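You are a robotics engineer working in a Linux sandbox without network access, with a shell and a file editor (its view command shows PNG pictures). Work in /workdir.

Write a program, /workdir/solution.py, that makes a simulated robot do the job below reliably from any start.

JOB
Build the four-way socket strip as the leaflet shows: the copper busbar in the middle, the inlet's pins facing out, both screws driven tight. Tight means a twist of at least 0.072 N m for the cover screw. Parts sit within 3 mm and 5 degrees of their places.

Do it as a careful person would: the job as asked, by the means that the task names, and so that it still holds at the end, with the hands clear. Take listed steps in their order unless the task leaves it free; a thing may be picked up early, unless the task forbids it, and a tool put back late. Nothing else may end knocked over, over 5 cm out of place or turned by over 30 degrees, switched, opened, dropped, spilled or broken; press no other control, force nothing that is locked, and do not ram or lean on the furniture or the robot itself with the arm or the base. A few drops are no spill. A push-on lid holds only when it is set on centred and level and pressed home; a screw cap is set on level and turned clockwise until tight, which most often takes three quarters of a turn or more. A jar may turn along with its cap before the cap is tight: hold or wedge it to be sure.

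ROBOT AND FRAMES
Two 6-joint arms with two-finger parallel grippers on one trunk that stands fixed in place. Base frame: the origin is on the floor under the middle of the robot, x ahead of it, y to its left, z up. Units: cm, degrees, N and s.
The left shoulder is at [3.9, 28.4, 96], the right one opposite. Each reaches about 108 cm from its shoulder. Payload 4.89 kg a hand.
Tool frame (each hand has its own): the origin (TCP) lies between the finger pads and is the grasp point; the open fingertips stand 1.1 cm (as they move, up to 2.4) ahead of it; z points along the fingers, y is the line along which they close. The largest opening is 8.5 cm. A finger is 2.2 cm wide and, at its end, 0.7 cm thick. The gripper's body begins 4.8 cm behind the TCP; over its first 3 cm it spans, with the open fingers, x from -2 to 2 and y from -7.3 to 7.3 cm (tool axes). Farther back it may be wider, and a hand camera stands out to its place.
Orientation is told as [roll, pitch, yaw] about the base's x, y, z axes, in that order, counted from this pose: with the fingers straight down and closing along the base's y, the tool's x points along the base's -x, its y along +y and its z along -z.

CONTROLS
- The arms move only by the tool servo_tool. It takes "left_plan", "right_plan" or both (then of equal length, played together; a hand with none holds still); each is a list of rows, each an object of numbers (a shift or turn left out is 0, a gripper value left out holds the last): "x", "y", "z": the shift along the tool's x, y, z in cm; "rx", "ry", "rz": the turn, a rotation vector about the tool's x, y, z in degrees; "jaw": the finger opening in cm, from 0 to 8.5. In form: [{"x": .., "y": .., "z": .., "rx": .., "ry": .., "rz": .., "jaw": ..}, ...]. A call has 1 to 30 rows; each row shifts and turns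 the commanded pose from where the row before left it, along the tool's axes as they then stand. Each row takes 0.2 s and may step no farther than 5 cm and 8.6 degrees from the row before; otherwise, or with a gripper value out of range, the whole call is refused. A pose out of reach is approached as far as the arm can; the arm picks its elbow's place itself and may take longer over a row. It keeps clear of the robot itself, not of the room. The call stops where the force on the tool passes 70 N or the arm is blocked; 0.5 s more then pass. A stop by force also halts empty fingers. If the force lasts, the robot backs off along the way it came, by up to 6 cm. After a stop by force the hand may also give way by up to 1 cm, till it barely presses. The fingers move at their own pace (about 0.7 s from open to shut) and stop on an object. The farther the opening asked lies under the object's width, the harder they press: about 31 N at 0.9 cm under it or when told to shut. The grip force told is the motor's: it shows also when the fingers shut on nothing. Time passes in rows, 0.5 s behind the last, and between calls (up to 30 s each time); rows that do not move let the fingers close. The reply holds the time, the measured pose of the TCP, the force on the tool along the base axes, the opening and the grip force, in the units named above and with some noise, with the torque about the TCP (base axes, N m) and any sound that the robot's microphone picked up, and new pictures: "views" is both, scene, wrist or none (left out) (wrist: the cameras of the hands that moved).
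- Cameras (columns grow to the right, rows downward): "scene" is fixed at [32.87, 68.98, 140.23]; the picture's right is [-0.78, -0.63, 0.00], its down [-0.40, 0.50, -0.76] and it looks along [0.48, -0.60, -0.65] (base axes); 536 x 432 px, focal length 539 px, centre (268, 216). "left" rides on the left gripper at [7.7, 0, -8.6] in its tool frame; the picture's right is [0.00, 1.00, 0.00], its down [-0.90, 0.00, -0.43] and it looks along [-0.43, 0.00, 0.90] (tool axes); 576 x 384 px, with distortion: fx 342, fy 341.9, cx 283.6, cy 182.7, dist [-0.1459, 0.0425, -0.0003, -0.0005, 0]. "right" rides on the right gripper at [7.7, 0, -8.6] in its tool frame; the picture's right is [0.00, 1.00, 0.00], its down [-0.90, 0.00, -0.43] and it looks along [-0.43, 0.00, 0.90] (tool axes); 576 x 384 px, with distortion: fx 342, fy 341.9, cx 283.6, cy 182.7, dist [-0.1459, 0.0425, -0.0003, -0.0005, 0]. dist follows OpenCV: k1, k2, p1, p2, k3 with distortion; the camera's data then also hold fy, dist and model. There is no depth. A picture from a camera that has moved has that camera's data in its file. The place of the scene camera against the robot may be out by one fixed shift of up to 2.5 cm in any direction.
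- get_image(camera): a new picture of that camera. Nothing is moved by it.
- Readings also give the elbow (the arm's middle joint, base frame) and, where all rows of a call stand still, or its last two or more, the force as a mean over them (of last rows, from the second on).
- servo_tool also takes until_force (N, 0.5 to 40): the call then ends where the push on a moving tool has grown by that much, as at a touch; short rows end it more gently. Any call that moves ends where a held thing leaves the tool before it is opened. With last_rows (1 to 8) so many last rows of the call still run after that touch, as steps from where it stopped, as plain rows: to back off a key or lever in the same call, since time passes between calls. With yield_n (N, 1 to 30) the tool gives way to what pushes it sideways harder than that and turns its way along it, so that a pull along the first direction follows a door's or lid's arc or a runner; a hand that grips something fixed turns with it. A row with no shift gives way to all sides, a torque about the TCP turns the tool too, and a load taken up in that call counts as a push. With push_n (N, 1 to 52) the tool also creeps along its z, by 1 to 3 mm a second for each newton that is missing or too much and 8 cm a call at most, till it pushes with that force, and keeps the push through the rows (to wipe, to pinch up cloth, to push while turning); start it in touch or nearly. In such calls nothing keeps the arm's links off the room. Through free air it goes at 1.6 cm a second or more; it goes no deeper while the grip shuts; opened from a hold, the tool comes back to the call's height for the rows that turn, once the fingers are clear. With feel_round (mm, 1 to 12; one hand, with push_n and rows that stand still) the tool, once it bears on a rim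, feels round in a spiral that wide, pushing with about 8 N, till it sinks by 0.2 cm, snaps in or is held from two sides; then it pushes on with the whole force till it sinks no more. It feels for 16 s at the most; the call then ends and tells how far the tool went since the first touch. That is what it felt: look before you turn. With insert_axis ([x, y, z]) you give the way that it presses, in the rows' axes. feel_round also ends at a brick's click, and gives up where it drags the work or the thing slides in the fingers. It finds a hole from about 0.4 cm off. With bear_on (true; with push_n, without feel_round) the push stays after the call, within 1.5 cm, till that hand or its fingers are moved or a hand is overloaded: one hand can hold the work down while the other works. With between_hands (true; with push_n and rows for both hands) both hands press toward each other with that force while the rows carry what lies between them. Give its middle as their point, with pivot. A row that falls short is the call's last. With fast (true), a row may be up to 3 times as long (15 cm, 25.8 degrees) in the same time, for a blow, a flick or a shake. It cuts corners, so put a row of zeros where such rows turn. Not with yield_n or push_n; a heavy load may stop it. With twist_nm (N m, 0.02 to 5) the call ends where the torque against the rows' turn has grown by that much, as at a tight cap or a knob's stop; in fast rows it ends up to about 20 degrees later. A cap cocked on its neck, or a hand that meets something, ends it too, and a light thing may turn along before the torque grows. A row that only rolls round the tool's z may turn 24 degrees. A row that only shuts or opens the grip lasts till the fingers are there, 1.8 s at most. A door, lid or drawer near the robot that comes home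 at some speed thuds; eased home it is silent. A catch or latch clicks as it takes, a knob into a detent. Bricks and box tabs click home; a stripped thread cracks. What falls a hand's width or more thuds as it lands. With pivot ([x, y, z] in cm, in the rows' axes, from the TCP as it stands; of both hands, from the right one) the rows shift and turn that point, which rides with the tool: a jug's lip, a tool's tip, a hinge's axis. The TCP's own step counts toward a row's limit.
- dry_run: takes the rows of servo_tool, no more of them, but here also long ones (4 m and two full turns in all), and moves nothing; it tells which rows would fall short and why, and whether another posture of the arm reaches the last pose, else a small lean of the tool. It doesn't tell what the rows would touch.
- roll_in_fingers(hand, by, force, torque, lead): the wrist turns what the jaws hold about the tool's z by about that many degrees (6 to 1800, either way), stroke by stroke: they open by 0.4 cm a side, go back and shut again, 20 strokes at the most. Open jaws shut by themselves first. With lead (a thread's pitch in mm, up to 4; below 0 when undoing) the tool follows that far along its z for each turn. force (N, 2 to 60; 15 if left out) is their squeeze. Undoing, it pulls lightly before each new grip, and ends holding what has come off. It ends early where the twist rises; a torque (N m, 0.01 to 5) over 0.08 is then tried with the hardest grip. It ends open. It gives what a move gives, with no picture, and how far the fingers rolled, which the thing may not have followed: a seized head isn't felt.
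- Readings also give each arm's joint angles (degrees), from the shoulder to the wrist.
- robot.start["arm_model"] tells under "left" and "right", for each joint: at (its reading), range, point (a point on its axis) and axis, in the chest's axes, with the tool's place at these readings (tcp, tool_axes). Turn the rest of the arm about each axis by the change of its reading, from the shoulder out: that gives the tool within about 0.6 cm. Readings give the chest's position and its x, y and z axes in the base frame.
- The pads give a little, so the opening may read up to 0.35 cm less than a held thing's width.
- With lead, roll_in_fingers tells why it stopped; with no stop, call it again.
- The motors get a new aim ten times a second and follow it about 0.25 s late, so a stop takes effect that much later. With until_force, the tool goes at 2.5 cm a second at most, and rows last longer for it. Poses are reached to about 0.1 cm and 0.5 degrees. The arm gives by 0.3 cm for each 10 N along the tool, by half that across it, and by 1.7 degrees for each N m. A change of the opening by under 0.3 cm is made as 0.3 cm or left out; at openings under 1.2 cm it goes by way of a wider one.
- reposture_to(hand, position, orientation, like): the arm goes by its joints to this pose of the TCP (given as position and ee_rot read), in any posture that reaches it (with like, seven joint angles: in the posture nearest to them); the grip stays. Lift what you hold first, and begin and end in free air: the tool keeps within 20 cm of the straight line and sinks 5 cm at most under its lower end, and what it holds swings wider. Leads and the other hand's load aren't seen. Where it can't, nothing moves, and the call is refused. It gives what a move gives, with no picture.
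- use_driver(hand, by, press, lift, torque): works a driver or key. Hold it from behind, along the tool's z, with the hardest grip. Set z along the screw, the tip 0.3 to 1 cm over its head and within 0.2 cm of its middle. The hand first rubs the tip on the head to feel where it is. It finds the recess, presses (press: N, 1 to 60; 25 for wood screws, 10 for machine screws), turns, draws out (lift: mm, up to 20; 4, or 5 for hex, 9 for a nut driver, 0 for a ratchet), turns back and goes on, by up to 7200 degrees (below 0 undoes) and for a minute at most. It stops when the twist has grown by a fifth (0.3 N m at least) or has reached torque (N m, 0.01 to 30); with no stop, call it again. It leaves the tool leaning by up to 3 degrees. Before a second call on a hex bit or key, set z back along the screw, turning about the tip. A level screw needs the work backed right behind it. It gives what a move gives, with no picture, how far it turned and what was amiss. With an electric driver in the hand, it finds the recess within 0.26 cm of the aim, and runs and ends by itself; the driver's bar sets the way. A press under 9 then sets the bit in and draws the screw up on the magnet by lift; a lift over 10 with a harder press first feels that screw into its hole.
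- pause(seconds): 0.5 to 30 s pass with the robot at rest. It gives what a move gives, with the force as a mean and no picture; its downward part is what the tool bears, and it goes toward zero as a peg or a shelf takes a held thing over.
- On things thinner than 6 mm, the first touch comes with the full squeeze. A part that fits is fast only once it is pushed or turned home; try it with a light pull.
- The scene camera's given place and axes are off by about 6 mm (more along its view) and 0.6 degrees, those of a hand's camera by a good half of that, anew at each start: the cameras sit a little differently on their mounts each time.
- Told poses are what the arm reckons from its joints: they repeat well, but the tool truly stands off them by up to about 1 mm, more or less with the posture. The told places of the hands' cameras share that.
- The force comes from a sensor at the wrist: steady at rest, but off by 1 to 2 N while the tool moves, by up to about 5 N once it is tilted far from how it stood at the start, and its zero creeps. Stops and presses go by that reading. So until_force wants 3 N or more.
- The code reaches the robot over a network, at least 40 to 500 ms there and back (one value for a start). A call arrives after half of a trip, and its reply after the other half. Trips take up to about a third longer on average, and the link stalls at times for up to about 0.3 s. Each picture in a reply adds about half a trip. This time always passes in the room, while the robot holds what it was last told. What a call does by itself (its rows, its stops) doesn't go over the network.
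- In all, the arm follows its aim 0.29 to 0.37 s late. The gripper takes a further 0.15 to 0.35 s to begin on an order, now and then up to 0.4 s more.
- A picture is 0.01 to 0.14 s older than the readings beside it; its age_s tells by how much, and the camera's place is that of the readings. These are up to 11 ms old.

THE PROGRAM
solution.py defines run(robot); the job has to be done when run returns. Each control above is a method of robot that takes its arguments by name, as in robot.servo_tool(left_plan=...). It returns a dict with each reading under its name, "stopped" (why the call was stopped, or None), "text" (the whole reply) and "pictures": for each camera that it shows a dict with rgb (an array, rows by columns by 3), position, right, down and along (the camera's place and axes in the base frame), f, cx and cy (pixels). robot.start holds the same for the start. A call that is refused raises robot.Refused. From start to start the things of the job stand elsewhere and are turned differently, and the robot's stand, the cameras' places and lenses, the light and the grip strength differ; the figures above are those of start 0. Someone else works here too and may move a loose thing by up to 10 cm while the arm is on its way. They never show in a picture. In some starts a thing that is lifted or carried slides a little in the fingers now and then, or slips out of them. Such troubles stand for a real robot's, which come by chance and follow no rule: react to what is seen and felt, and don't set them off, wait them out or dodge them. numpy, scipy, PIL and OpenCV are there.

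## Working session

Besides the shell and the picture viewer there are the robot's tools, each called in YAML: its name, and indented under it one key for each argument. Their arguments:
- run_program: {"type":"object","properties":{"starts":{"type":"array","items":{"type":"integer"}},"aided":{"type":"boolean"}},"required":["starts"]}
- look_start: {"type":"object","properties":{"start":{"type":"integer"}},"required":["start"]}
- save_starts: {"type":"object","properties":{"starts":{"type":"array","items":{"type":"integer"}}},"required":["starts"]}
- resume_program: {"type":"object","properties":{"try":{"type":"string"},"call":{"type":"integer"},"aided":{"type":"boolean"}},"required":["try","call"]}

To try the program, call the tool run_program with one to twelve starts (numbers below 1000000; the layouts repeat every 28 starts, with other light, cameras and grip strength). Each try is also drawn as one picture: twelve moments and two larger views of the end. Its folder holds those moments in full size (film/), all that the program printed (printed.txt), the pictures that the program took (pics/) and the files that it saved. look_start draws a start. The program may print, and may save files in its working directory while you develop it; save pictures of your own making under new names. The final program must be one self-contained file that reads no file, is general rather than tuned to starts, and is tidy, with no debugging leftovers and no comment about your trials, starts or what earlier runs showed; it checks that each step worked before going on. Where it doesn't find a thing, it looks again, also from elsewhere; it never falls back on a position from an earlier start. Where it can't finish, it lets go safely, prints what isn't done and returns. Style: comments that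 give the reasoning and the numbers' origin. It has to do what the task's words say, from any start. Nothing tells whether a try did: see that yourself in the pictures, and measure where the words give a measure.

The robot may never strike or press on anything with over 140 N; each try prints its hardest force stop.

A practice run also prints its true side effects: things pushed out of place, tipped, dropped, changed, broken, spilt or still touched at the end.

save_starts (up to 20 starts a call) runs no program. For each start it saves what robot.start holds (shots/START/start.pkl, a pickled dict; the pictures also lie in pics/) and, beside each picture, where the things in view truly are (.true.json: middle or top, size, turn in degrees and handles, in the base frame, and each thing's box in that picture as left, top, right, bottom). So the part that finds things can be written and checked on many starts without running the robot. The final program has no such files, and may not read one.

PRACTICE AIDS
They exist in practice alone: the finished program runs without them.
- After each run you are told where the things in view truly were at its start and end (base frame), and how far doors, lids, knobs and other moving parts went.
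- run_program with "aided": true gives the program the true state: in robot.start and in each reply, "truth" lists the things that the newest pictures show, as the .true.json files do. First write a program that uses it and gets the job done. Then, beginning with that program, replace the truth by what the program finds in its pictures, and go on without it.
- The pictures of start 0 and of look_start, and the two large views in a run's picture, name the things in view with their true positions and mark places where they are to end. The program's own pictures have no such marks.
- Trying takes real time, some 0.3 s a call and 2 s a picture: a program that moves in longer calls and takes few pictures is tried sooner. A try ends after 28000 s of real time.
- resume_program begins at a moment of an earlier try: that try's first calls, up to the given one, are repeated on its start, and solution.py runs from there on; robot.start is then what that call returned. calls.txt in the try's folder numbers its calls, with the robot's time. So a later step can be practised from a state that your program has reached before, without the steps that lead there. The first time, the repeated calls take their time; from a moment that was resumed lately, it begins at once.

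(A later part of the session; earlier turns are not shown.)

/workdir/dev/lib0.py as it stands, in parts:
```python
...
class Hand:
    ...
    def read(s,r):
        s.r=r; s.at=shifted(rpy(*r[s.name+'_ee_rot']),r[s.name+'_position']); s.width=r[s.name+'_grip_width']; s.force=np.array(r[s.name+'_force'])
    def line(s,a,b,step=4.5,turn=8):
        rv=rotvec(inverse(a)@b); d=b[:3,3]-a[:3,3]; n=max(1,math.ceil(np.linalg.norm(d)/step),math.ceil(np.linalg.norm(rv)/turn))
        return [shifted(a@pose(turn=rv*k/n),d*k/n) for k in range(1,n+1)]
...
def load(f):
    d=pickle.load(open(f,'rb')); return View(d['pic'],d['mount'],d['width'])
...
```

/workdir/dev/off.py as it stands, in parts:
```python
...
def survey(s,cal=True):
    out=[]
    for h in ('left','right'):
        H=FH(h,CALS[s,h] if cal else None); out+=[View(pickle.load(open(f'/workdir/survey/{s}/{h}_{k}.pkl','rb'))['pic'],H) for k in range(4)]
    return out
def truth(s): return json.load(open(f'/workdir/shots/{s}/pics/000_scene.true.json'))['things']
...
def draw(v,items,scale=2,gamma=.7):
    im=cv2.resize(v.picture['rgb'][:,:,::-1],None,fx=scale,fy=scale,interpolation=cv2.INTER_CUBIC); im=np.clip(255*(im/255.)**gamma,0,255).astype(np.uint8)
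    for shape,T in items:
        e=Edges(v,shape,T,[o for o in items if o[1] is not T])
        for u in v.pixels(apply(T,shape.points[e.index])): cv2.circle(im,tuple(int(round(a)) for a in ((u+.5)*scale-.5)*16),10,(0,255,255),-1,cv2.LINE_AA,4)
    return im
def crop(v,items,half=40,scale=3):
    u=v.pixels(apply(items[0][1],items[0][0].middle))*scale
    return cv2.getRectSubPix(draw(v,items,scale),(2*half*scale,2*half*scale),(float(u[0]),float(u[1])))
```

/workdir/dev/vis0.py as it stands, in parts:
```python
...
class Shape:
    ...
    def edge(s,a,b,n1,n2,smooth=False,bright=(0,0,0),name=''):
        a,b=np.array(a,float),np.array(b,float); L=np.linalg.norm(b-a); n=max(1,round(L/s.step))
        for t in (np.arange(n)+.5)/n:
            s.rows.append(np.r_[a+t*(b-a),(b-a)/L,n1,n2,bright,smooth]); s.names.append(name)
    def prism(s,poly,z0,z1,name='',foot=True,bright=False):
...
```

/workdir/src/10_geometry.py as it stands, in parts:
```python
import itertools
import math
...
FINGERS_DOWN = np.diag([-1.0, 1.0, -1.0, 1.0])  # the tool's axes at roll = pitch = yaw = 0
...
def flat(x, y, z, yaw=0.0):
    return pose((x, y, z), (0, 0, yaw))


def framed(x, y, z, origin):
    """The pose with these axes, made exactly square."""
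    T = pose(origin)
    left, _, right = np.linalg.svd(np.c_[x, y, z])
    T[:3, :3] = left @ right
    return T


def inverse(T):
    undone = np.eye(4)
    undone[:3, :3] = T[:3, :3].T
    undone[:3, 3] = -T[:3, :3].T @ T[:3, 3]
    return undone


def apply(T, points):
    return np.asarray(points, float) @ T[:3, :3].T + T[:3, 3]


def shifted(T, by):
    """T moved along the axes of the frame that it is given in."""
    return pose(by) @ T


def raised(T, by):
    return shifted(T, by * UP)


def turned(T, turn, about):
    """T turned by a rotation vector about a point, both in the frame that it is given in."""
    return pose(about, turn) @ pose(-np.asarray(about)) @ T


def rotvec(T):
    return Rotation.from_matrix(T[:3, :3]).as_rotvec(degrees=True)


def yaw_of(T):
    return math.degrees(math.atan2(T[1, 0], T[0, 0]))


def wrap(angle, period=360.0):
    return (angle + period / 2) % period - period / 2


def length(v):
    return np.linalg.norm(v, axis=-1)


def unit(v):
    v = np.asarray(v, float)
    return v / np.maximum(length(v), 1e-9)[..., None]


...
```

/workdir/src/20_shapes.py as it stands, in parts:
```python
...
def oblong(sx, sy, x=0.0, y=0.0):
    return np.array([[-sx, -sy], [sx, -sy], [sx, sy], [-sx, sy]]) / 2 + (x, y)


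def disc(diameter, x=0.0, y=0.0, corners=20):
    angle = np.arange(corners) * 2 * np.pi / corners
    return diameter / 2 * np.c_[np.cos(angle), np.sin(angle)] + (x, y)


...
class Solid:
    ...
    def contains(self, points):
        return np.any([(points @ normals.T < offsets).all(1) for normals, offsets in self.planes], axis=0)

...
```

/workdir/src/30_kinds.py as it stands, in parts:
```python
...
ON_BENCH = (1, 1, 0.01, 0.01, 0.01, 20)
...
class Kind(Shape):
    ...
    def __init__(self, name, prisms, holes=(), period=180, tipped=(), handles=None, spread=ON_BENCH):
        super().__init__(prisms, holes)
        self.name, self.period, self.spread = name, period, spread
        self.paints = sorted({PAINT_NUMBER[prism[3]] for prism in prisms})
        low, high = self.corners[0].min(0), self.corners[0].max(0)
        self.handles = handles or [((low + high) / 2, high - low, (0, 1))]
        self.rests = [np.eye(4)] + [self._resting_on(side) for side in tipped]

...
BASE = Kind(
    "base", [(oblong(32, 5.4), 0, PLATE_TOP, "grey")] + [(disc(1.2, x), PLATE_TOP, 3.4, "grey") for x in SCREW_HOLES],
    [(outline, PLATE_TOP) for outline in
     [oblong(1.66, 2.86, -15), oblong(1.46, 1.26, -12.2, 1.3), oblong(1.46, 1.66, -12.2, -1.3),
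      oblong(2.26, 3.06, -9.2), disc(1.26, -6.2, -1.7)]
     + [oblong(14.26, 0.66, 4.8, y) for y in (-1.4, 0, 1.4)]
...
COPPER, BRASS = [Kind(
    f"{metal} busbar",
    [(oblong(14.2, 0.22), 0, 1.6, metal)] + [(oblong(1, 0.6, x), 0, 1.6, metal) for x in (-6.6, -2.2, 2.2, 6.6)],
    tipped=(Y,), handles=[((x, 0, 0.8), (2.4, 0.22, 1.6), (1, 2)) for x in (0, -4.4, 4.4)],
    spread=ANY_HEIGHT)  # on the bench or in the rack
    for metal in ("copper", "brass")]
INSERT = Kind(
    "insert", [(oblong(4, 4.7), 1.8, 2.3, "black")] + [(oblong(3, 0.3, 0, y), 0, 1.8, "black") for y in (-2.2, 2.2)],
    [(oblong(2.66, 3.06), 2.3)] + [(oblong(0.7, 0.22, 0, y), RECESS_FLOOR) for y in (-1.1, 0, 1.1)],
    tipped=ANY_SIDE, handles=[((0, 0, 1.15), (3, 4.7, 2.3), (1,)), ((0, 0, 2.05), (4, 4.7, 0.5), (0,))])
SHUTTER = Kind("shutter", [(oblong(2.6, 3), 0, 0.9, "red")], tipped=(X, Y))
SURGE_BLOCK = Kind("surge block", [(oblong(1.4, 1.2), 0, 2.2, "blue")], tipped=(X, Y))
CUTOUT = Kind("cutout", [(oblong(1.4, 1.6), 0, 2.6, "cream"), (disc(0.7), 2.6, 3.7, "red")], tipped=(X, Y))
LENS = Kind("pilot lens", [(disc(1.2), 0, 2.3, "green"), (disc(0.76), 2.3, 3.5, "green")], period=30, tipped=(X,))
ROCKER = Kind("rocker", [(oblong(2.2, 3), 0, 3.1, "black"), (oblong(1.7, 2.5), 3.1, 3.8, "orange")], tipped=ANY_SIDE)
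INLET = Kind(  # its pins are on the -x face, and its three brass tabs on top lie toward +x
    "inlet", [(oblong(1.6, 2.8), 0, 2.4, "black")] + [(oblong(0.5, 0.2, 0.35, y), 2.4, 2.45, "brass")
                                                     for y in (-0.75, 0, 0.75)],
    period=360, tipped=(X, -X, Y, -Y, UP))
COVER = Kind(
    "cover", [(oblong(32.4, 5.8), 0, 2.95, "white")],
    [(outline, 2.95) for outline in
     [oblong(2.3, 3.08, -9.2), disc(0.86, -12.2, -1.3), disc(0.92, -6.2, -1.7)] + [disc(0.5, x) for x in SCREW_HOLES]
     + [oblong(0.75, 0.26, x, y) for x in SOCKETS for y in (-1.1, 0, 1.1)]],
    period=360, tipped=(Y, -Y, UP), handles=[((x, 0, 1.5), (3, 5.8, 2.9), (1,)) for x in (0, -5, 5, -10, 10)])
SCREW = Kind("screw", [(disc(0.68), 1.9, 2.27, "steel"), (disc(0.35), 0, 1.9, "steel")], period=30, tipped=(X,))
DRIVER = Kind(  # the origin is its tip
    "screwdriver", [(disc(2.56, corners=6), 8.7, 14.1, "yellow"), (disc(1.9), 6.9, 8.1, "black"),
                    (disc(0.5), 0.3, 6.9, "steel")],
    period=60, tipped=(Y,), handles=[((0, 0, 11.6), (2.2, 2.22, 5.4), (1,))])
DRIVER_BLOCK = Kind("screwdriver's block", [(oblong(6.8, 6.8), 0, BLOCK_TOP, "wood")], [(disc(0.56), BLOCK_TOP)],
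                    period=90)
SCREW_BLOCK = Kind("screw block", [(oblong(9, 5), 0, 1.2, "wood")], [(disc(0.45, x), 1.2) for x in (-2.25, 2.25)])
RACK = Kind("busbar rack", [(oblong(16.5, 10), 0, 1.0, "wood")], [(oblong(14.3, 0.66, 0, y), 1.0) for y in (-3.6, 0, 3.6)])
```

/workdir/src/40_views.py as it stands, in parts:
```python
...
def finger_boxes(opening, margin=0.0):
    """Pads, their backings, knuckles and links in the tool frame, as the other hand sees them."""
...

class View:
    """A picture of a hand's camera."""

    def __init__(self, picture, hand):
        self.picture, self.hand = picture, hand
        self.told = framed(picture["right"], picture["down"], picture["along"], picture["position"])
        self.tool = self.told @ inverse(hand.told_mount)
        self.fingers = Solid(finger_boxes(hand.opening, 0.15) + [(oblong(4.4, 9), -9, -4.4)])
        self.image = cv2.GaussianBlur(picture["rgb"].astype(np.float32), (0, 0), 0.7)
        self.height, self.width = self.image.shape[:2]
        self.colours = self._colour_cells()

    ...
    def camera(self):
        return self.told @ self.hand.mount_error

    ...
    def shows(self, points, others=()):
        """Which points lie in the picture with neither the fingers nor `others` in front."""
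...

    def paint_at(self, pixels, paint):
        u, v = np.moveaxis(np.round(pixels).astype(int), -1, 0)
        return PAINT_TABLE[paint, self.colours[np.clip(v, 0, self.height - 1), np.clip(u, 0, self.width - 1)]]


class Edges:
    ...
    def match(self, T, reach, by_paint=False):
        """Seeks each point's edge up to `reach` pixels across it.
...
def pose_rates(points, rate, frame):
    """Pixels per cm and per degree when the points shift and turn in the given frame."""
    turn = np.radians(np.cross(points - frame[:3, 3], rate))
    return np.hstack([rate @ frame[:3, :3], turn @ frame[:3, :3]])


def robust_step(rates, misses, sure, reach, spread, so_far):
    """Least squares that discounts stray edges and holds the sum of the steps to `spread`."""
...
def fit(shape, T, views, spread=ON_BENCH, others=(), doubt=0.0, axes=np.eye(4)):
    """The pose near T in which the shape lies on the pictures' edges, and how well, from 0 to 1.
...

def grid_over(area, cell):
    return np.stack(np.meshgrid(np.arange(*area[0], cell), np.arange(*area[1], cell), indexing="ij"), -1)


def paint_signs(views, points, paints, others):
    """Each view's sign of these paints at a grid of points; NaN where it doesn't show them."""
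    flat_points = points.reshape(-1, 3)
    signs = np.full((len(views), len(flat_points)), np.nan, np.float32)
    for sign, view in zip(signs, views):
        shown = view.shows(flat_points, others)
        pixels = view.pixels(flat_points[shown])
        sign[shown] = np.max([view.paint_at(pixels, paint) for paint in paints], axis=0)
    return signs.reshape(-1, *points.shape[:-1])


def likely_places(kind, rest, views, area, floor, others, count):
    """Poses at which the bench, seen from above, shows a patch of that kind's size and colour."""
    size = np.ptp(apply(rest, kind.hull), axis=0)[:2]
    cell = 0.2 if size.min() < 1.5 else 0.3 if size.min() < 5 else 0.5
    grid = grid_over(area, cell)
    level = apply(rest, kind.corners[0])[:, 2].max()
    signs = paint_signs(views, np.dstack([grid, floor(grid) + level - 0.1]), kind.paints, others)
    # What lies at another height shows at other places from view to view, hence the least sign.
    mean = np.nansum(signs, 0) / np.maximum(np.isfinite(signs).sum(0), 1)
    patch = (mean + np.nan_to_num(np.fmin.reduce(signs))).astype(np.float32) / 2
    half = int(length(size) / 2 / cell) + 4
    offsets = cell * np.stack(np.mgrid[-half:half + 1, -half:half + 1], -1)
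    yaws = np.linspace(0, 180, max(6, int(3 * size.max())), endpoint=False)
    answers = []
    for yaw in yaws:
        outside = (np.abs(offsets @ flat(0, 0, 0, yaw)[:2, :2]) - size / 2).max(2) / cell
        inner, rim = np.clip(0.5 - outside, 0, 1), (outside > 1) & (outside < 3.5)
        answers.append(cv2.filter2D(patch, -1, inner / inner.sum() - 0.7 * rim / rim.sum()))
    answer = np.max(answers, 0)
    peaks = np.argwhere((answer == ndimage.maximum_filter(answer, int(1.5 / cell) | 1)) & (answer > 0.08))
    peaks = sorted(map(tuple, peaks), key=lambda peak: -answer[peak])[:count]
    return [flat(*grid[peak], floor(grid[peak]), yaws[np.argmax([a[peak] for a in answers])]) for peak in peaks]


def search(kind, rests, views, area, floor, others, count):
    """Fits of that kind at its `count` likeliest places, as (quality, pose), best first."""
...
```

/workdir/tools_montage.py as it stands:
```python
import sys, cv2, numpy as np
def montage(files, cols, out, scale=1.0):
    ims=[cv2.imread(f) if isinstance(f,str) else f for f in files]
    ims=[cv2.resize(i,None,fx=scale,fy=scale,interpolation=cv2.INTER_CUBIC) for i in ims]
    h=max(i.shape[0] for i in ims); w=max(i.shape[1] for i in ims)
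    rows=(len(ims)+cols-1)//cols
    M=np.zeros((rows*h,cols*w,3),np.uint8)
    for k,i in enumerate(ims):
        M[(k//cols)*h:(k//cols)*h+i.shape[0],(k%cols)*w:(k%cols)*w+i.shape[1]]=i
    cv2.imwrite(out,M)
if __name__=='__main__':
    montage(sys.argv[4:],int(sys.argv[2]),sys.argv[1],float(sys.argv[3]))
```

View /workdir/tmp/m.png

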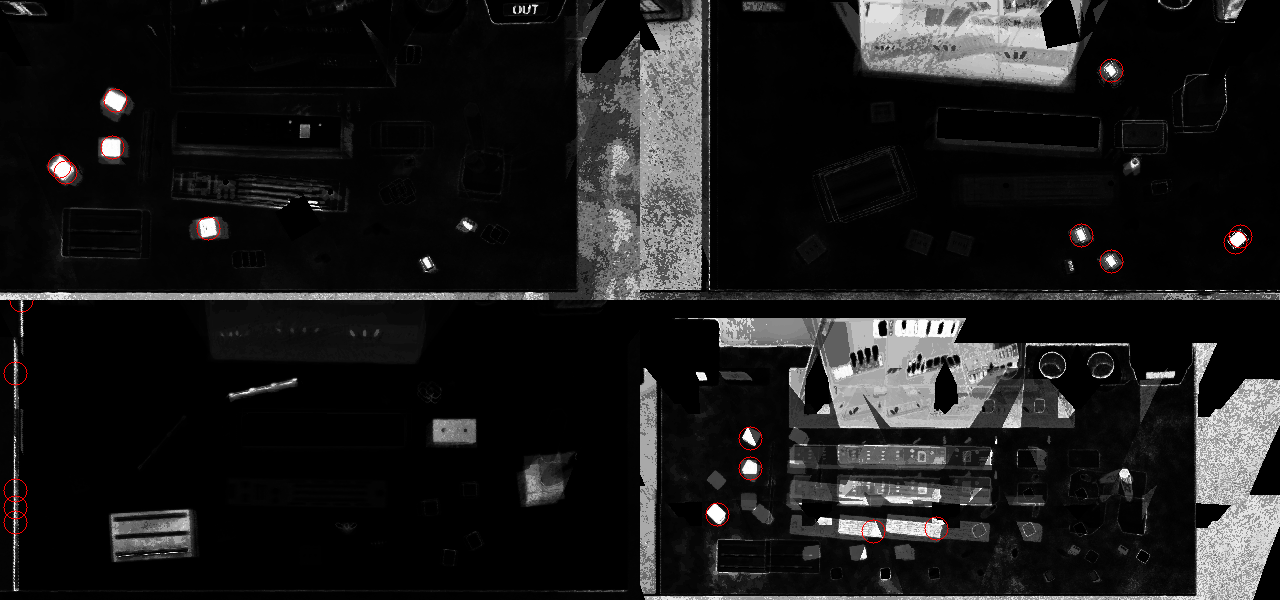

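```bash
cd /workdir && python3 - <<'EOF'
p='src/30_kinds.py'; s=open(p).read()
s=s.replace('''        self.paints = sorted({PAINT_NUMBER[prism[3]] for prism in prisms})
''','''        self.paints = sorted({PAINT_NUMBER[paint] for _, _, top, paint in prisms if top >= prisms[0][2]})
''')
open(p,'w').write(s)
p='src/40_views.py'; s=open(p).read()
s=s.replace('''        self.told = framed(picture["right"], picture["down"], picture["along"], picture["position"])
''','''        self.told = told_camera(picture)
''')
s=s.replace('''class View:
''','''def told_camera(picture):
    return framed(picture["right"], picture["down"], picture["along"], picture["position"])


class View:
''')
s=s.replace('''    def paint_at(self''','''    def covered_by(self, others):
        """Mask of the pixels that belong to these things, with a seam of 2 pixels."""
        mask = np.zeros((self.height, self.width), np.uint8)
        for solid, T in others:
            for corners in solid.corners:
                a, b = np.split(apply(T, corners), 2)
                for part in np.linspace(0, 0.75, 4):  # in pieces, since the lens bends long edges
                    ring = np.vstack([c + share * (np.roll(c, 1, 0) - c) for c in (a, b) for share in (part, part + 0.25)])
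                    cv2.fillConvexPoly(mask, cv2.convexHull(np.round(self.pixels(ring)).astype(np.int32)), 1)
        return cv2.dilate(mask, np.ones((5, 5), np.uint8)) > 0

    def paint_at(self''')
s=s.replace('''        shown = view.shows(flat_points, others)
        pixels = view.pixels(flat_points[shown])
        sign[shown] = np.max([view.paint_at(pixels, paint) for paint in paints], axis=0)
''','''        shown = view.shows(flat_points)
        pixels = view.pixels(flat_points[shown])
        covered = view.covered_by(others)[tuple(np.round(pixels[:, ::-1].T).astype(int))]
        sign[shown] = np.where(covered, np.nan, np.max([view.paint_at(pixels, paint) for paint in paints], axis=0))
''')
s=s.replace('''"""Each view's sign of these paints at a grid of points; NaN where it doesn't show them."""''','''"""Each view's sign of these paints at a grid of points; NaN where it shows `others` or nothing."""''')
s=s.replace('''    signs = paint_signs(views, np.dstack([grid, floor(grid) + level - 0.1]), kind.paints, others)
''','''    signs = paint_signs(views, np.dstack([grid, np.nan_to_num(floor(grid)) + level - 0.1]), kind.paints, others)
''')
s=s.replace('''    answer = np.max(answers, 0)
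''','''    answer = np.max(answers, 0) * np.isfinite(floor(grid))
''')
s=s.replace('''def grid_over(''','''def calibrate(hand, shape, T, views):
    """Sets the error of the camera's mount so that all views put the shape in one place.

    Returns that place and the share of edges that agree to within a pixel.
    """
    spread = (1, 1, 0.001, 0.01, 0.01, 5) + (0.5, 0.5, 0.8, 0.6, 0.6, 0.6)
    so_far = np.zeros(12)
    for reach, by_paint in [(25, True), (20, True), (12, True), (8, True), (5, False), (3, False)] + 3 * [(2, False)]:
        matches = []
        for edges in (Edges(view, shape, T) for view in views):
            if len(edges.index) > 8:
                points, rate, misses, sure = edges.match(T, reach, by_paint)
                rates = np.hstack([pose_rates(points, rate, T), -pose_rates(points, rate, edges.view.camera)])
                matches.append((rates, misses, sure))
        rates, misses, sure = map(np.concatenate, zip(*matches))
        step = robust_step(rates, misses, sure, reach, spread, so_far)
        T = T @ pose(step[:3], step[3:6])
        hand.mount_error = hand.mount_error @ pose(step[6:9], step[9:])
        so_far += step
    return T, float(np.mean(sure * (np.abs(misses) < 1)))


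def grid_over(''')
open(p,'w').write(s)
EOF
cat > src/50_hands.py <<'EOF'


# ---------------------------------------------------------------------------------------------
# The hands
# ---------------------------------------------------------------------------------------------


class Setback(Exception):
    """A step went wrong; looking again and trying anew may mend it."""


def tool_pose(point, yaw, tilt=0.0):
    """Fingers that close level, leaning about that line; a positive tilt lifts the camera."""
    return flat(*point, yaw) @ pose(turn=(0, tilt, 0)) @ FINGERS_DOWN


def yaw_and_tilt(T):
    return math.degrees(math.atan2(-T[0, 1], T[1, 1])), math.degrees(math.atan2(T[2, 0], -T[2, 2]))


def hand_boxes(opening):
    """The whole hand in its tool frame: fingers, body, housing, the box on that, and the camera."""
    return finger_boxes(opening) + [(oblong(4, 14.8), -9.5, -4.7), (disc(8, corners=8), -20, -9.5),
                                    (oblong(2.6, 4, -4.3), -11.8, -8), (oblong(4, 4.6, 8), -11.3, -8)]


@functools.cache
def hand_points(opening):
    """Points all over the hand's skin, closer together toward the fingertips."""
    points = []
    for outline, back, front in hand_boxes(opening):
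        spacing = 0.3 if front > 0 else 0.6 if front > -4 else 1.2
        (x0, y0), (x1, y1) = outline.min(0), outline.max(0)
        lines = [np.linspace(a, b, 2 + int((b - a) / spacing)) for a, b in ((x0, x1), (y0, y1), (back, front))]
        block = np.stack(np.meshgrid(*lines, indexing="ij"), -1)
        skin = np.ones(block.shape[:3], bool)
        skin[1:-1, 1:-1, 1:-1] = False
        points.append(block[skin])
    return np.vstack(points)


class Hand:
    """One arm with its gripper and camera. Link lengths and the wrist's range are the arm model's."""

    STRETCH = 81.7  # upper arm and forearm in line
    ROLL_LIMIT = 170  # the last joint turns 175 degrees either way

    def __init__(self, robot, name):
        self.robot, self.name, self.side = robot, name, 1 if name == "left" else -1
        self.shoulder = np.array([6.0, 42.0 * self.side, 96.0])
        self.park = tool_pose((42, 48 * self.side, 106), 0)
        self.note(robot.start)
        self.told_mount = inverse(self.pose) @ told_camera(robot.start["pictures"][name])
        self.mount_error = np.eye(4)

    def note(self, reply):
        self.pose = pose(reply[f"{self.name}_position"])
        self.pose[:3, :3] = Rotation.from_euler("xyz", reply[f"{self.name}_ee_rot"], degrees=True).as_matrix()
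        self.pose = self.pose @ FINGERS_DOWN
        self.opening = reply[f"{self.name}_grip_width"]
        self.force = np.array(reply[f"{self.name}_force"])
        return reply

    def posture(self, T):
        """For a tool pose: how much farther the arm could stretch, the last joint's angle, and the
        middles of the wrist's three joints."""
        last = T[:3, 3] - 24.2 * T[:3, 2]
        out = (last - self.shoulder)[:2]
        bearing = math.atan2(out[1], out[0]) + self.side * math.asin(min(1, 13.4 / length(out)))
        normal = np.array([-math.sin(bearing), math.cos(bearing), 0])  # of the plane in which the arm bends
        axis = unit(np.cross(T[:3, 2], normal))
        middle = last - 10 * axis
        first = middle + 13.4 * self.side * normal
        roll = math.degrees(math.atan2(axis @ T[:3, 1], -axis @ T[:3, 0]))
        return self.STRETCH - length(first - self.shoulder), roll, np.array([last, middle, first])

    def reaches(self, T, spare=0.8):
        slack, roll, _ = self.posture(T)
        return spare < slack < 55 and abs(roll) < self.ROLL_LIMIT - 3 * spare

    def within_reach(self, T):
        """T, drawn level toward the shoulder as far as need be."""
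        for _ in range(4):
            T = shifted(T, max(0, 0.6 - self.posture(T)[0]) * unit((self.shoulder - T[:3, 3]) * (1, 1, 0)))
        return T

    def play(self, poses, jaw=None, **options):
        """Goes through the poses. Only a touch that was asked for may stop it."""
        for first in range(0, len(poses), 30):
            chunk = poses[first:first + 30]
            steps = [inverse(a) @ b for a, b in zip([self.pose] + chunk, chunk)]
            rows = [dict(zip(("x", "y", "z", "rx", "ry", "rz"), map(float, np.r_[step[:3, 3], rotvec(step)])))
                    for step in steps]
            if jaw is not None and first == 0:
                rows[0]["jaw"] = float(np.clip(jaw, 0, 8.5))
            reply = self.note(self.robot.servo_tool(**{f"{self.name}_plan": rows}, **options))
            if reply["stopped"]:
                if not options or "left the tool" in reply["stopped"]:
                    raise Setback(reply["stopped"])
                break
        return reply

    def go(self, *goals, step=2.0, **options):
        """Goes in straight lines; the last row stands still, so that the pose is read at rest."""
        poses = [self.pose]
        for goal in goals:
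            start = poses[-1]
            turn, shift = rotvec(inverse(start) @ goal), goal[:3, 3] - start[:3, 3]
            count = max(1, math.ceil(length(shift) / step), math.ceil(length(turn) / 6))
            poses += [shifted(start @ pose(turn=turn * k / count), shift * k / count) for k in range(1, count + 1)]
        return self.play(poses[1:] + poses[-1:], **options)

    def touch(self, goal, force=5.0, step=0.08):
        """Goes toward the goal until something resists, and tells whether something did."""
        return bool(self.go(goal, step=step, until_force=force)["stopped"])

    def settle(self, goal):
        """Brings the tool over the goal to within 0.3 mm.

        The joints stick on short moves, so every correction comes down afresh from 1 cm above,
        and since each arrival scatters, later corrections are averaged with the earlier ones.
        """
        for trial in range(1, 6):
            shift, turn = goal[:3, 3] - self.pose[:3, 3], rotvec(goal @ inverse(self.pose))
            if length(shift[:2]) < 0.03 and abs(shift[2]) < 0.2 and length(turn) < 0.35:
                return
            share = 1 / max(1, trial - 1)
            target = shifted(turned(self.pose, turn * share, self.pose[:3, 3]), shift * share)
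            self.go(raised(target, 1), target, step=0.6)

    def set_jaw(self, opening):
        self.play([self.pose], jaw=opening)

    def look(self):
        return View(self.robot.get_image(camera=self.name)["pictures"][self.name], self)
EOF
cat > src/60_bench.py <<'EOF'


# ---------------------------------------------------------------------------------------------
# The bench and what is known to be on it
# ---------------------------------------------------------------------------------------------

BENCH_TOP = 74.0
ROOM = np.array([[40.0, 130.0], [-90.0, 90.0]])  # the part of the floor plan that is mapped
WORK_AREA = np.array([[50.0, 114.0], [-75.0, 65.0]])  # all that the arms reach of the bench
CELL = 0.1


class Thing:
    """A thing whose pose follows its holder, which is a hand, another thing or None."""

    def __init__(self, kind, T):
        self.kind = kind
        self.put(T)

    def put(self, T, holder=None):
        self.holder, self.local = holder, inverse(holder.pose) @ T if holder else T

    @property
    def pose(self):
        return self.holder.pose @ self.local if self.holder else self.local

    @property
    def middle(self):
        return apply(self.pose, self.kind.middle)

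    def rides_on(self, holder):
        return self.holder is holder or isinstance(self.holder, Thing) and self.holder.rides_on(holder)


def cells_of(points):
    """Index of the map's cells under these points."""
    index = np.clip(np.round((points[..., :2] - ROOM[:, 0]) / CELL), 0, np.ptp(ROOM, axis=1) / CELL - 1)
    return tuple(np.moveaxis(index.astype(int), -1, 0))


def round_kernel(radius, cell=CELL):
    size = 2 * round(radius / cell) + 1
    return cv2.getStructuringElement(cv2.MORPH_ELLIPSE, (size, size))


def clash(kind, T, other):
    """Would a thing of that kind at T take up the same room as the other one?"""
    def inside(a, at_a, b, at_b):
        core = 0.8 * a.points[::5] + 0.2 * a.middle
        return b.contains(apply(inverse(at_b) @ at_a, np.vstack([core, 0.5 * (core + a.middle)]))).mean() > 0.15
    return inside(kind, T, other.kind, other.pose) or inside(other.kind, other.pose, kind, T)


class Obstacles:
    """The height of everything on the bench, widened by margins."""

    def __init__(self, heights):
        self.heights, self.widened = heights, {}

    def clear_of(self, points, margin, gap=0.12):
        if margin not in self.widened:
            self.widened[margin] = cv2.dilate(self.heights, round_kernel(margin))
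        return (points[:, 2] > self.widened[margin][cells_of(points)] + gap).all()

    def admit(self, hand, T, opening, margin, gap=0.12):
        """Is there room for the hand at T, and for the wrist's joints, which are 12 cm thick?"""
        wrist = hand.posture(T)[2]
        under_wrist = (wrist[:, None] + np.c_[np.vstack([disc(12), disc(6)]), np.full(40, -6)]).reshape(-1, 3)
        return (self.clear_of(apply(T, hand_points(round(opening, 1))), margin, gap)
                and self.clear_of(under_wrist, 1.0))


class Bench:
    def __init__(self):
        self.things = []
        self.on_mat = np.ones(np.round(np.ptp(ROOM, axis=1) / CELL).astype(int), bool)
        self.clutter = np.full(self.on_mat.shape, BENCH_TOP, np.float32)

    def all(self, kind):
        return [thing for thing in self.things if thing.kind is kind]

    def others(self, *but):
        return [(thing.kind, thing.pose) for thing in self.things if thing not in but]

    def floor(self, points):
        """The bench's height at these points, and NaN beside it."""
        return np.where(self.on_mat[cells_of(points)], BENCH_TOP, np.nan)

    def map_room(self, views):
        """Maps how far the mat goes, and what else stands on it (leaflet, bins, wall)."""
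        cell = 0.5
        grid = grid_over(ROOM, cell)
        signs = paint_signs(views, np.dstack([grid, np.full(grid.shape[:2], BENCH_TOP)]), [PAINT_NUMBER["mat"]], ())
        mat = cv2.morphologyEx(np.uint8(np.fmax.reduce(signs) > 0.5), cv2.MORPH_OPEN, round_kernel(1, cell))
        outline = cv2.fillConvexPoly(np.zeros_like(mat), cv2.convexHull(cv2.findNonZero(mat)), 1)
        known = cv2.dilate(self.heights(bare=True), round_kernel(1.5))[cells_of(grid)] > BENCH_TOP
        unknown = np.uint8((mat == 0) & ~known & (np.cumsum(outline, axis=0) > 0))
        unknown = cv2.morphologyEx(unknown, cv2.MORPH_OPEN, round_kernel(3, cell))
        # Only a thing's foot shows where it stands. It is taken to rise from there as steeply as
        # the leaflet does, the tallest of them.
        rise = np.zeros(mat.shape, np.float32)
        for row in range(1, len(rise)):
            rise[row] = unknown[row] * np.minimum(rise[row - 1] + 3 * cell, 28)
        inner = cv2.erode(outline, round_kernel(1, cell), borderValue=0) & (1 - unknown)
        size = self.on_mat.shape[::-1]
        self.on_mat = cv2.resize(inner, size, interpolation=cv2.INTER_NEAREST) > 0
        self.clutter = BENCH_TOP + cv2.resize(rise, size, interpolation=cv2.INTER_NEAREST)

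    def heights(self, but=(), bare=False):
        heights = np.full_like(self.clutter, BENCH_TOP)
        prisms = [apply(T, corners) for kind, T in self.others(*but) for corners in kind.corners]
        for corners in sorted(prisms, key=lambda corners: corners[:, 2].max()):
            outline = np.round((corners[:, :2] - ROOM[:, 0])[:, ::-1] * 16 / CELL).astype(np.int32)
            cv2.fillConvexPoly(heights, cv2.convexHull(outline), float(corners[:, 2].max()), shift=4)
        return heights if bare else np.maximum(heights, self.clutter)

    def obstacles(self, *but):
        return Obstacles(self.heights(but))

    def room_around(self, *but):
        """For each cell, the distance to the nearest thing or to the mat's edge."""
        free = np.uint8(self.on_mat & (self.heights(but) <= BENCH_TOP))
        return cv2.distanceTransform(free, cv2.DIST_L2, 5) * CELL

    def discover(self, kind, count, views, area=WORK_AREA, rests=None, lift=0.0, least=0.3):
        """Adds things of that kind which the views show, until there are `count` of them."""
        if len(self.all(kind)) < count:
            fits = search(kind, rests or kind.rests[:1], views, area, lambda points: self.floor(points) + lift,
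                          self.others(), count + 3)
            for quality, T in fits:
                if quality > least and len(self.all(kind)) < count and not any(
                        clash(kind, T, other) for other in self.things):
                    self.things.append(Thing(kind, T))
                    self.things[-1].quality = quality  # DEV
        return self.all(kind)
EOF
sed -i 's/^import itertools$/import functools\nimport itertools/' src/10_geometry.py
cat > dev/t1.py <<'EOF'
exec(open('/workdir/dev/off.py').read())
NAME={'strip base':BASE,'brass busbar':BRASS,'copper busbar':COPPER,'socket insert':INSERT,'safety shutter':SHUTTER,'power inlet':INLET,'overload cutout':CUTOUT,'surge block':SURGE_BLOCK,'rocker unit':ROCKER}
for s in map(int,sys.argv[1:]):
    vs=survey(s); B=Bench(); line=[]; t=time.time(); B.map_room(vs); B.on_mat=cv2.fillConvexPoly(np.zeros(B.on_mat.shape,np.uint8),cv2.convexHull(cv2.findNonZero(np.uint8(B.on_mat))),1)>0
    for kind,n in ((BASE,1),(COVER,1),(DRIVER,1),(COPPER,1),(BRASS,2),(RACK,1),(SCREW_BLOCK,1),(INSERT,4),(SHUTTER,4),(ROCKER,1),(INLET,1),(CUTOUT,1),(SURGE_BLOCK,1),(LENS,1),(SCREW,2)):
        if kind is RACK:
            bars=B.all(COPPER)+B.all(BRASS); B.things=[t for t in B.things if t not in bars]
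        r=B.discover(kind,n,vs,rests=kind.rests[1:] if kind is SCREW else None,lift=.8*(kind is DRIVER),least=.15)
        if kind is RACK: B.things+=bars
        if kind is DRIVER and r:
            T=r[0].pose; P,qb=max((fit(DRIVER_BLOCK,flat(T[0,3],T[1,3],74,y),vs,ON_BENCH,B.others(),.8) for y in (0,30,60)),key=lambda a:a[1]); B.things.append(Thing(DRIVER_BLOCK,P)); line.append(f'blk {qb*100:.0f}({wrap(yaw_of(P)-yaw_of(T),60):.0f},{length(P[:2,3]-T[:2,3]):.1f})')
        line.append(kind.name.split()[0][:4]+' '+','.join(f'{t.quality*100:.0f}' for t in r)+'?'*(n-len(r)))
    print(s,f'{time.time()-t:.0f}s',' '.join(line))
    for th in truth(s):
        k=NAME.get(th['name'])
        if not k: continue
        d=[(length(t.pose[:2,3]-th['centre'][:2]),wrap(yaw_of(t.pose)-th['yaw'],k.period)) for t in B.all(k)]
        d=min(d) if d else (99,0)
        if d[0]>.4 or abs(d[1])>8: print('     MISS',th['name'],th['centre'],np.round(d,1))
    pickle.dump([(t.kind.name,t.pose) for t in B.things],open(f'/workdir/tmp/found{s}.pkl','wb'))
EOF
export OMP_NUM_THREADS=1 OPENBLAS_NUM_THREADS=1; (python3 dev/t1.py $(seq 0 13) > tmp/a.txt 2>&1 &  python3 dev/t1.py $(seq 14 27) > tmp/b.txt 2>&1; wait); cat tmp/a.txt tmp/b.txt
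```

```text
0 22s base 92 cove 87 blk 43(29,0.1) scre 32 copp 56 bras 65,65 busb 80 scre 58 inse 57,55,55,52 shut 76,76,68,64 rock 32 inle 54 cuto 72 surg 71 pilo 62 scre 74,72
1 24s base 95 cove 89 blk 37(-29,0.1) scre 34 copp 61 bras 72,71 busb 84 scre 60 inse 60,57,57,56 shut 75,74,58,53 rock 41 inle 60 cuto 69 surg 55 pilo 52 scre 64,64
2 25s base 85 cove 92 blk 45(-30,0.1) scre 37 copp 66 bras 75,70 busb 76 scre 60 inse 67,60,60,59 shut 79,79,67,67 rock 45 inle 63 cuto 75 surg 83 pilo 66 scre 64,62
3 25s base 93 cove 93 scre ? copp 68 bras 72,69 busb 68 scre 65 inse 66,63,62,60 shut 89,78,74,69 rock 51 inle 61 cuto 80 surg 75 pilo 64 scre 67,64
4 24s base 89 cove 86 scre ? copp 75 bras 73,67 busb 85 scre 70 inse 62,60,59,59 shut 71,67,63,57 rock 33 inle 47 cuto 81 surg 62 pilo 38 scre 69,64
5 25s base 83 cove 81 blk 40(-1,0.0) scre 32 copp 56 bras 64,60 busb 82 scre 57 inse 63,55,55,52 shut 74,65,57,47 rock 44 inle 46 cuto 57 surg 55 pilo 71 scre 69,66
6 24s base 83 cove 90 blk 48(-30,0.1) scre 40 copp 59 bras 75,74 busb 83 scre 61 inse 72,70,64,60 shut 78,74,64,62 rock 39 inle 25 cuto 67 surg 67 pilo 65 scre 83,76
     MISS power inlet [69.4, -37.5, 75.2] [  0.5 -29.4]
7 24s base 93 cove 93 blk 47(-30,0.1) scre 40 copp 63 bras 68,66 busb 84 scre 64 inse 65,64,63,58 shut 89,84,78,74 rock 54 inle 54 cuto 61 surg 76 pilo 62 scre 68,55
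8 23s base 80 cove 90 blk 36(29,0.1) scre 34 copp 66 bras 74,62 busb 76 scre 58 inse 67,67,62,58 shut 73,72,72,59 rock 35 inle 45 cuto 75 surg 57 pilo 61 scre 71,56
9 24s base 91 cove 88 blk 43(-29,0.1) scre 40 copp 72 bras 72,67 busb 81 scre 64 inse 67,65,60,59 shut 76,69,68,60 rock 38 inle 57 cuto 74 surg 70 pilo 71 scre 72,61
10 24s base 90 cove 90 blk 38(29,0.1) scre 40 copp 68 bras 74,71 busb 79 scre 62 inse 65,63,60,57 shut 87,85,80,76 rock 39 inle 52 cuto 74 surg 58 pilo 58 scre 66,65
11 23s base 90 cove 83 blk 39(30,0.1) scre 35 copp 26 bras 69,68 busb 86 scre 57 inse 62,60,59,58 shut 64,61,54,53 rock 31 inle 53 cuto 72 surg 58 pilo 70 scre 74,70
     MISS copper busbar [75.5, 31.5, 74.8] [ 40.2 -88. ]
12 24s base 93 cove 89 blk 46(-29,0.1) scre 35 copp 61 bras 74,73 busb 76 scre 66 inse 65,61,61,56 shut 77,75,72,65 rock 52 inle 57 cuto 66 surg 76 pilo 64 scre 69,53
13 24s base 84 cove 90 blk 52(2,0.1) scre 30 copp 70 bras 72,67 busb 76 scre 64 inse 69,68,60,56 shut 81,68,63,55 rock 39 inle 59 cuto 74 surg 70 pilo 57 scre 72,66
14 23s base 94 cove 88 blk 44(-30,0.1) scre 42 copp 70 bras 74,68 busb 85 scre 58 inse 69,62,58,50 shut 81,79,72,71 rock 38 inle 53 cuto 68 surg 66 pilo 69 scre 68,68
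15 24s base 87 cove 86 blk 41(-29,0.1) scre 27 copp 58 bras 72,71 busb 77 scre 60 inse 56,55,55,52 shut 74,67,62,55 rock 25 inle 47 cuto 56 surg 65 pilo 68 scre 80,57
16 23s base 92 cove 85 blk 40(-29,0.1) scre 41 copp 28 bras 67,57 busb 86 scre 62 inse 57,55,52,43 shut 70,66,62,45 rock 38 inle 44 cuto 74 surg 69 pilo 53 scre 70,61
     MISS copper busbar [85.7, 12.8, 74.8] [ 16.  -81.3]
17 24s base 78 cove 81 blk 42(-29,0.1) scre 41 copp 35 bras 67,65 busb 78 scre 62 inse 52,51,50,50 shut 78,72,65,55 rock 29 inle 42 cuto 75 surg 76 pilo 55 scre 73,67
     MISS rocker unit [99.4, -34.8, 75.9] [ 0.4 -1.9]
18 24s base 91 cove 83 blk 40(30,0.1) scre 41 copp 68 bras 74,68 busb 84 scre 56 inse 61,60,55,55 shut 76,64,63,58 rock 33 inle 45 cuto 75 surg 55 pilo 64 scre 76,60
     MISS surge block [65.4, -51.9, 75.1] [ 0.1 10.3]
19 25s base 93 cove 93 blk 45(-29,0.1) scre 42 copp 69 bras 78,73 busb 84 scre 62 inse 65,65,64,62 shut 76,72,69,61 rock 39 inle 51 cuto 77 surg 72 pilo 67 scre 74,56
20 25s base 87 cove 90 blk 48(1,0.1) scre 41 copp 67 bras 70,69 busb 69 scre 58 inse 63,62,61,56 shut 80,74,69,64 rock 41 inle 53 cuto 79 surg 61 pilo 56 scre 61,59
21 23s base 90 cove 92 blk 56(29,0.1) scre 34 copp 71 bras 75,72 busb 83 scre 64 inse 67,64,62,61 shut 84,76,66,63 rock 46 inle 50 cuto 80 surg 65 pilo 65 scre 89,78
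22 24s base 90 cove 92 blk 50(-28,0.1) scre 37 copp 27 bras 71,70 busb 81 scre 60 inse 73,67,65,59 shut 70,70,68,65 rock 44 inle 30 cuto 70 surg 71 pilo 73 scre 70,64
     MISS copper busbar [103.3, 20.5, 74.8] [33.6 17.4]
     MISS power inlet [73.7, -44.0, 75.2] [ 0.4 20.5]
23 24s base 87 cove 87 blk 48(29,0.1) scre 39 copp 58 bras 70,70 busb 82 scre 70 inse 58,58,54,51 shut 83,72,72,69 rock 31 inle 58 cuto 78 surg 68 pilo 59 scre 71,60
     MISS rocker unit [72.5, -51.7, 75.9] [0.3 9.8]
24 24s base 90 cove 88 blk 29(6,0.1) scre 16 copp 64 bras 74,66 busb 89 scre 64 inse 66,61,58,55 shut 73,67,67,47 rock 44 inle 47 cuto 69 surg 54 pilo 52 scre 71,69
25 23s base 93 cove 86 blk 51(-28,0.1) scre 46 copp 19 bras 68,63 busb 83 scre 60 inse 52,51,51,49 shut 64,64,60,58 rock 37 inle 52 cuto 77 surg 58 pilo 52 scre 58,57
     MISS copper busbar [85.7, 13.7, 74.8] [47.7 10.9]
26 24s base 84 cove 90 blk 45(25,0.0) scre 27 copp 60 bras 72,72 busb 77 scre 56 inse 67,65,63,58 shut 80,77,71,65 rock 45 inle 50 cuto 72 surg 67 pilo 60 scre 64,63
27 23s base 93 cove 86 blk 51(-29,0.1) scre 36 copp 33 bras 70,66 busb 80 scre 64 inse 53,53,53,50 shut 84,76,69,64 rock 46 inle 54 cuto 82 surg 55 pilo 69 scre 83,72
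     MISS copper busbar [78.4, 8.6, 74.8] [ 13.1 -88.9]
```

```bash
cd /workdir && cat > dev/t3.py <<'EOF'
exec(open('/workdir/dev/off.py').read())
KN={k.name:k for k in list(globals().values()) if isinstance(k,Kind)}
ims=[]
def near(vs,p): return sorted((v for v in vs if v.shows(np.array([p]))[0]),key=lambda v:length(v.camera[:3,3]-p))
for s in (0,10):
    vs=survey(s); F=dict((KN[n],T) for n,T in pickle.load(open(f'/workdir/tmp/found{s}.pkl','rb')))
    for v in near(vs,F[DRIVER][:3,3])[:2]: ims.append(crop(v,[(DRIVER,F[DRIVER]),(DRIVER_BLOCK,F[DRIVER_BLOCK])],100,2)[50:-50,50:-50])
    v=near(vs,F[ROCKER][:3,3])[0]; ims.append(crop(v,[(ROCKER,F[ROCKER])],25,6))
for s,c in ((11,(75.5,31.5,74.8)),(16,(85.7,12.8,74.8)),(22,(103.3,20.5,74.8)),(25,(85.7,13.7,74.8)),(27,(78.4,8.6,74.8))):
    vs=survey(s); v=near(vs,np.array(c))[0]; u=v.pixels(np.array(c))*2
    ims.append(cv2.getRectSubPix(draw(v,[],2),(300,300),(float(u[0]),float(u[1]))))
montage(ims,5,'/workdir/tmp/m.png')
EOF
python3 dev/t3.py
```

```text
(no output)
```

View /workdir/tmp/m.png

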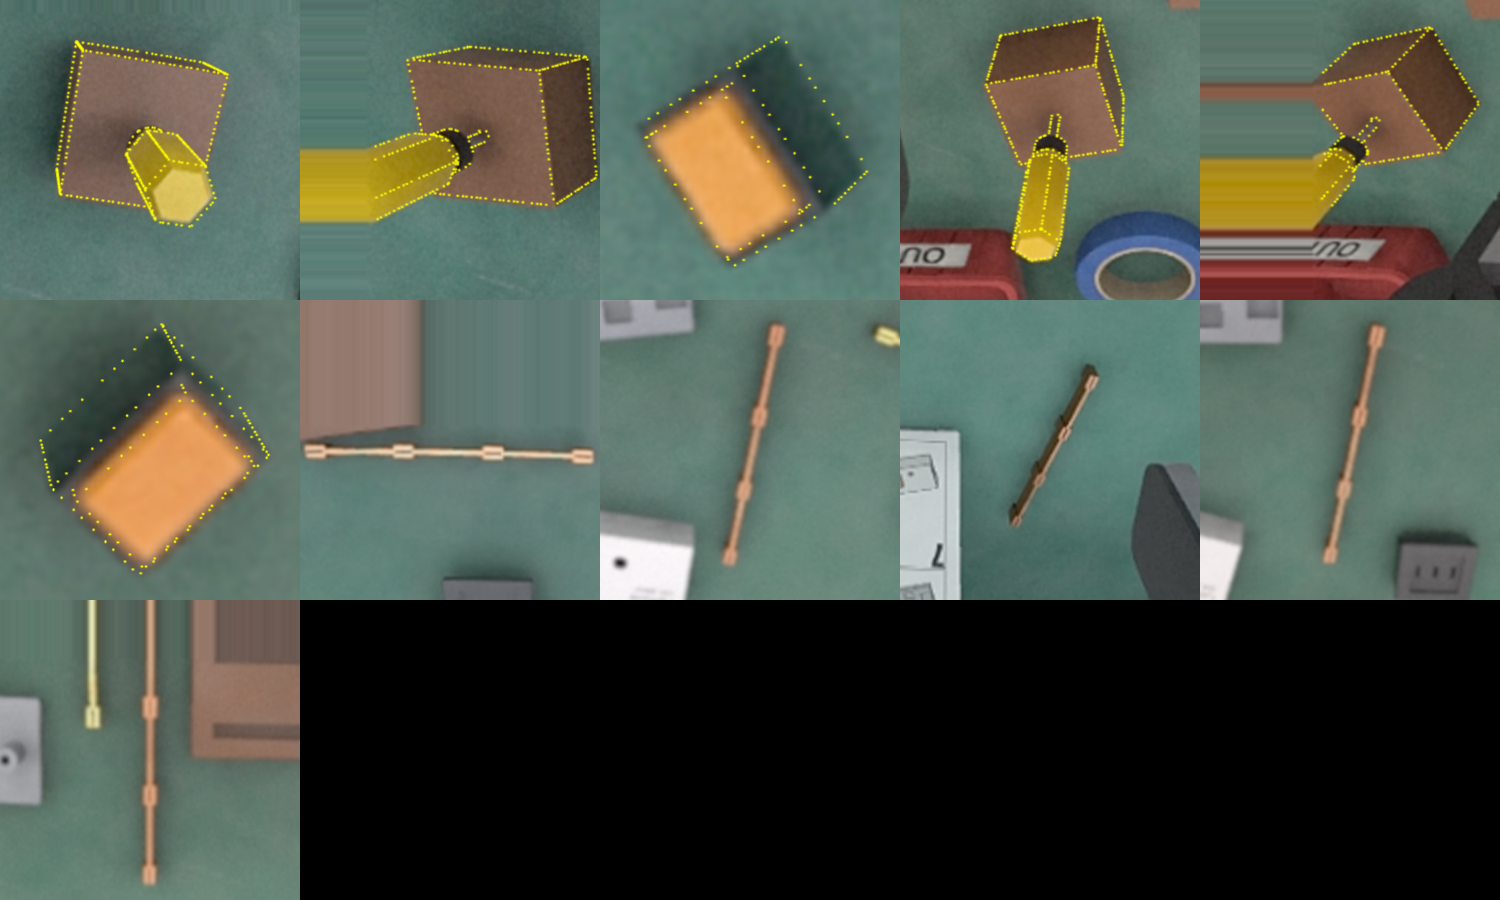

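```bash
cd /workdir && cat > dev/col4.py <<'EOF'
exec(open('/workdir/dev/off.py').read())
from scipy.cluster.vq import kmeans2
KN={k.name:k for k in list(globals().values()) if isinstance(k,Kind)}
D={}; names=list(PAINTS)
for s in (0,1,2,5,7,9,10,12,13,14,19,21):
    vs=survey(s); F=[(KN[n],T) for n,T in pickle.load(open(f'/workdir/tmp/found{s}.pkl','rb'))]
    for k,T in F:
        for v in vs:
            e=Edges(v,k,T,[o for o in F if o[1] is not T])
            if len(e.index)<10: continue
            pts,rate,miss,sure=e.match(T,2); o=e.outline
            at=v.pixels(pts); ins=v.pixels(pts-.3*(k.face1+k.face2)[e.index]@T[:3,:3].T); 
            al=unit(v.pixels(pts+.01*k.tangents[e.index]@T[:3,:3].T)-at); ac=np.c_[-al[:,1],al[:,0]]; ac*=np.sign(((ins-at)*ac).sum(1))[:,None]
            u=np.round(at+ac*1.8).astype(int); c=v.colours[u[:,1],u[:,0]]; col=COLOUR_LOW+COLOUR_STEP*np.array(np.unravel_index(c,COLOUR_CELLS)).T
            D.setdefault(k.name,[]).append(np.c_[col,e.painted,sure/(1+(miss/.9)**4),k.paint[e.index]][o])
for n,d in D.items():
    d=np.vstack(d); line=f'{n[:14]:14s} painted {d[:,3].mean():.2f} found {d[:,4].mean():.2f} '
    bad=d[(d[:,3]<.5)]
    if d[:,3].mean()<.85:
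        for p in np.unique(bad[:,5]):
            b=bad[bad[:,5]==p]
            if len(b)<.05*len(d): continue
            c,l=kmeans2(b[:,:3]*[1,1,.5],3,minit='++',seed=1); line+=names[int(p)]+' '+' '.join(f'{np.round(x/[1,1,.5],2).tolist()}:{(l==i).sum()/len(d):.2f}' for i,x in enumerate(c))+' '
    print(line)
EOF
python3 dev/col4.py
```

```text
base           painted 0.97 found 0.84 
cover          painted 0.98 found 0.88 
screwdriver    painted 0.61 found 0.78 black [0.61, -1.02, -0.17]:0.06 [0.65, -0.61, -0.72]:0.04 [0.58, 0.01, -1.06]:0.10 steel [0.55, 0.04, -0.26]:0.03 [0.57, 0.04, -0.73]:0.01 [0.61, -0.0, -0.44]:0.06 yellow [0.58, -0.86, 0.08]:0.05 [0.44, -0.46, 0.21]:0.01 [0.59, -1.19, -0.15]:0.03 
screwdriver's  painted 0.64 found 0.67 wood [0.69, -0.2, -0.77]:0.17 [0.54, -0.12, -0.35]:0.09 [0.6, -0.13, -0.64]:0.13 
busbar rack    painted 0.90 found 0.89 
copper busbar  painted 0.75 found 0.78 copper [0.6, -0.14, -0.05]:0.07 [0.49, -0.24, -0.75]:0.09 [0.29, -0.12, -0.62]:0.06 
brass busbar   painted 0.94 found 0.81 
screw block    painted 0.72 found 0.72 wood [0.36, -0.07, -0.5]:0.07 [0.6, -0.18, -1.0]:0.11 [0.69, -0.17, -0.81]:0.10 
insert         painted 0.82 found 0.71 black [0.14, 0.06, -0.28]:0.04 [-0.11, -0.03, -1.31]:0.04 [-0.02, 0.0, -0.78]:0.08 
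shutter        painted 0.82 found 0.79 red [0.91, 0.05, -0.0]:0.03 [1.15, 0.02, -0.43]:0.08 [0.6, -0.01, -0.5]:0.04 
rocker         painted 0.49 found 0.73 black [-0.03, -0.0, -0.79]:0.28 [0.76, -0.43, 0.17]:0.11 [0.52, -0.12, -0.3]:0.08 orange [0.65, -0.3, 0.22]:0.04 [0.56, -0.17, -0.19]:0.01 [0.8, -0.53, -0.01]:0.02 
inlet          painted 0.58 found 0.86 black [0.24, 0.03, -0.17]:0.08 [-0.12, -0.03, -1.25]:0.06 [-0.01, 0.01, -0.74]:0.15 brass [0.4, -0.1, 0.47]:0.05 [0.42, -0.03, -0.11]:0.05 [0.42, -0.07, 0.2]:0.05 
cutout         painted 0.88 found 0.82 
surge block    painted 0.76 found 0.87 blue [-0.1, 0.25, -0.54]:0.11 [-0.22, 0.39, -0.69]:0.09 [0.01, 0.39, 0.03]:0.01 
pilot lens     painted 0.87 found 0.75 
screw          painted 0.98 found 0.68 
```

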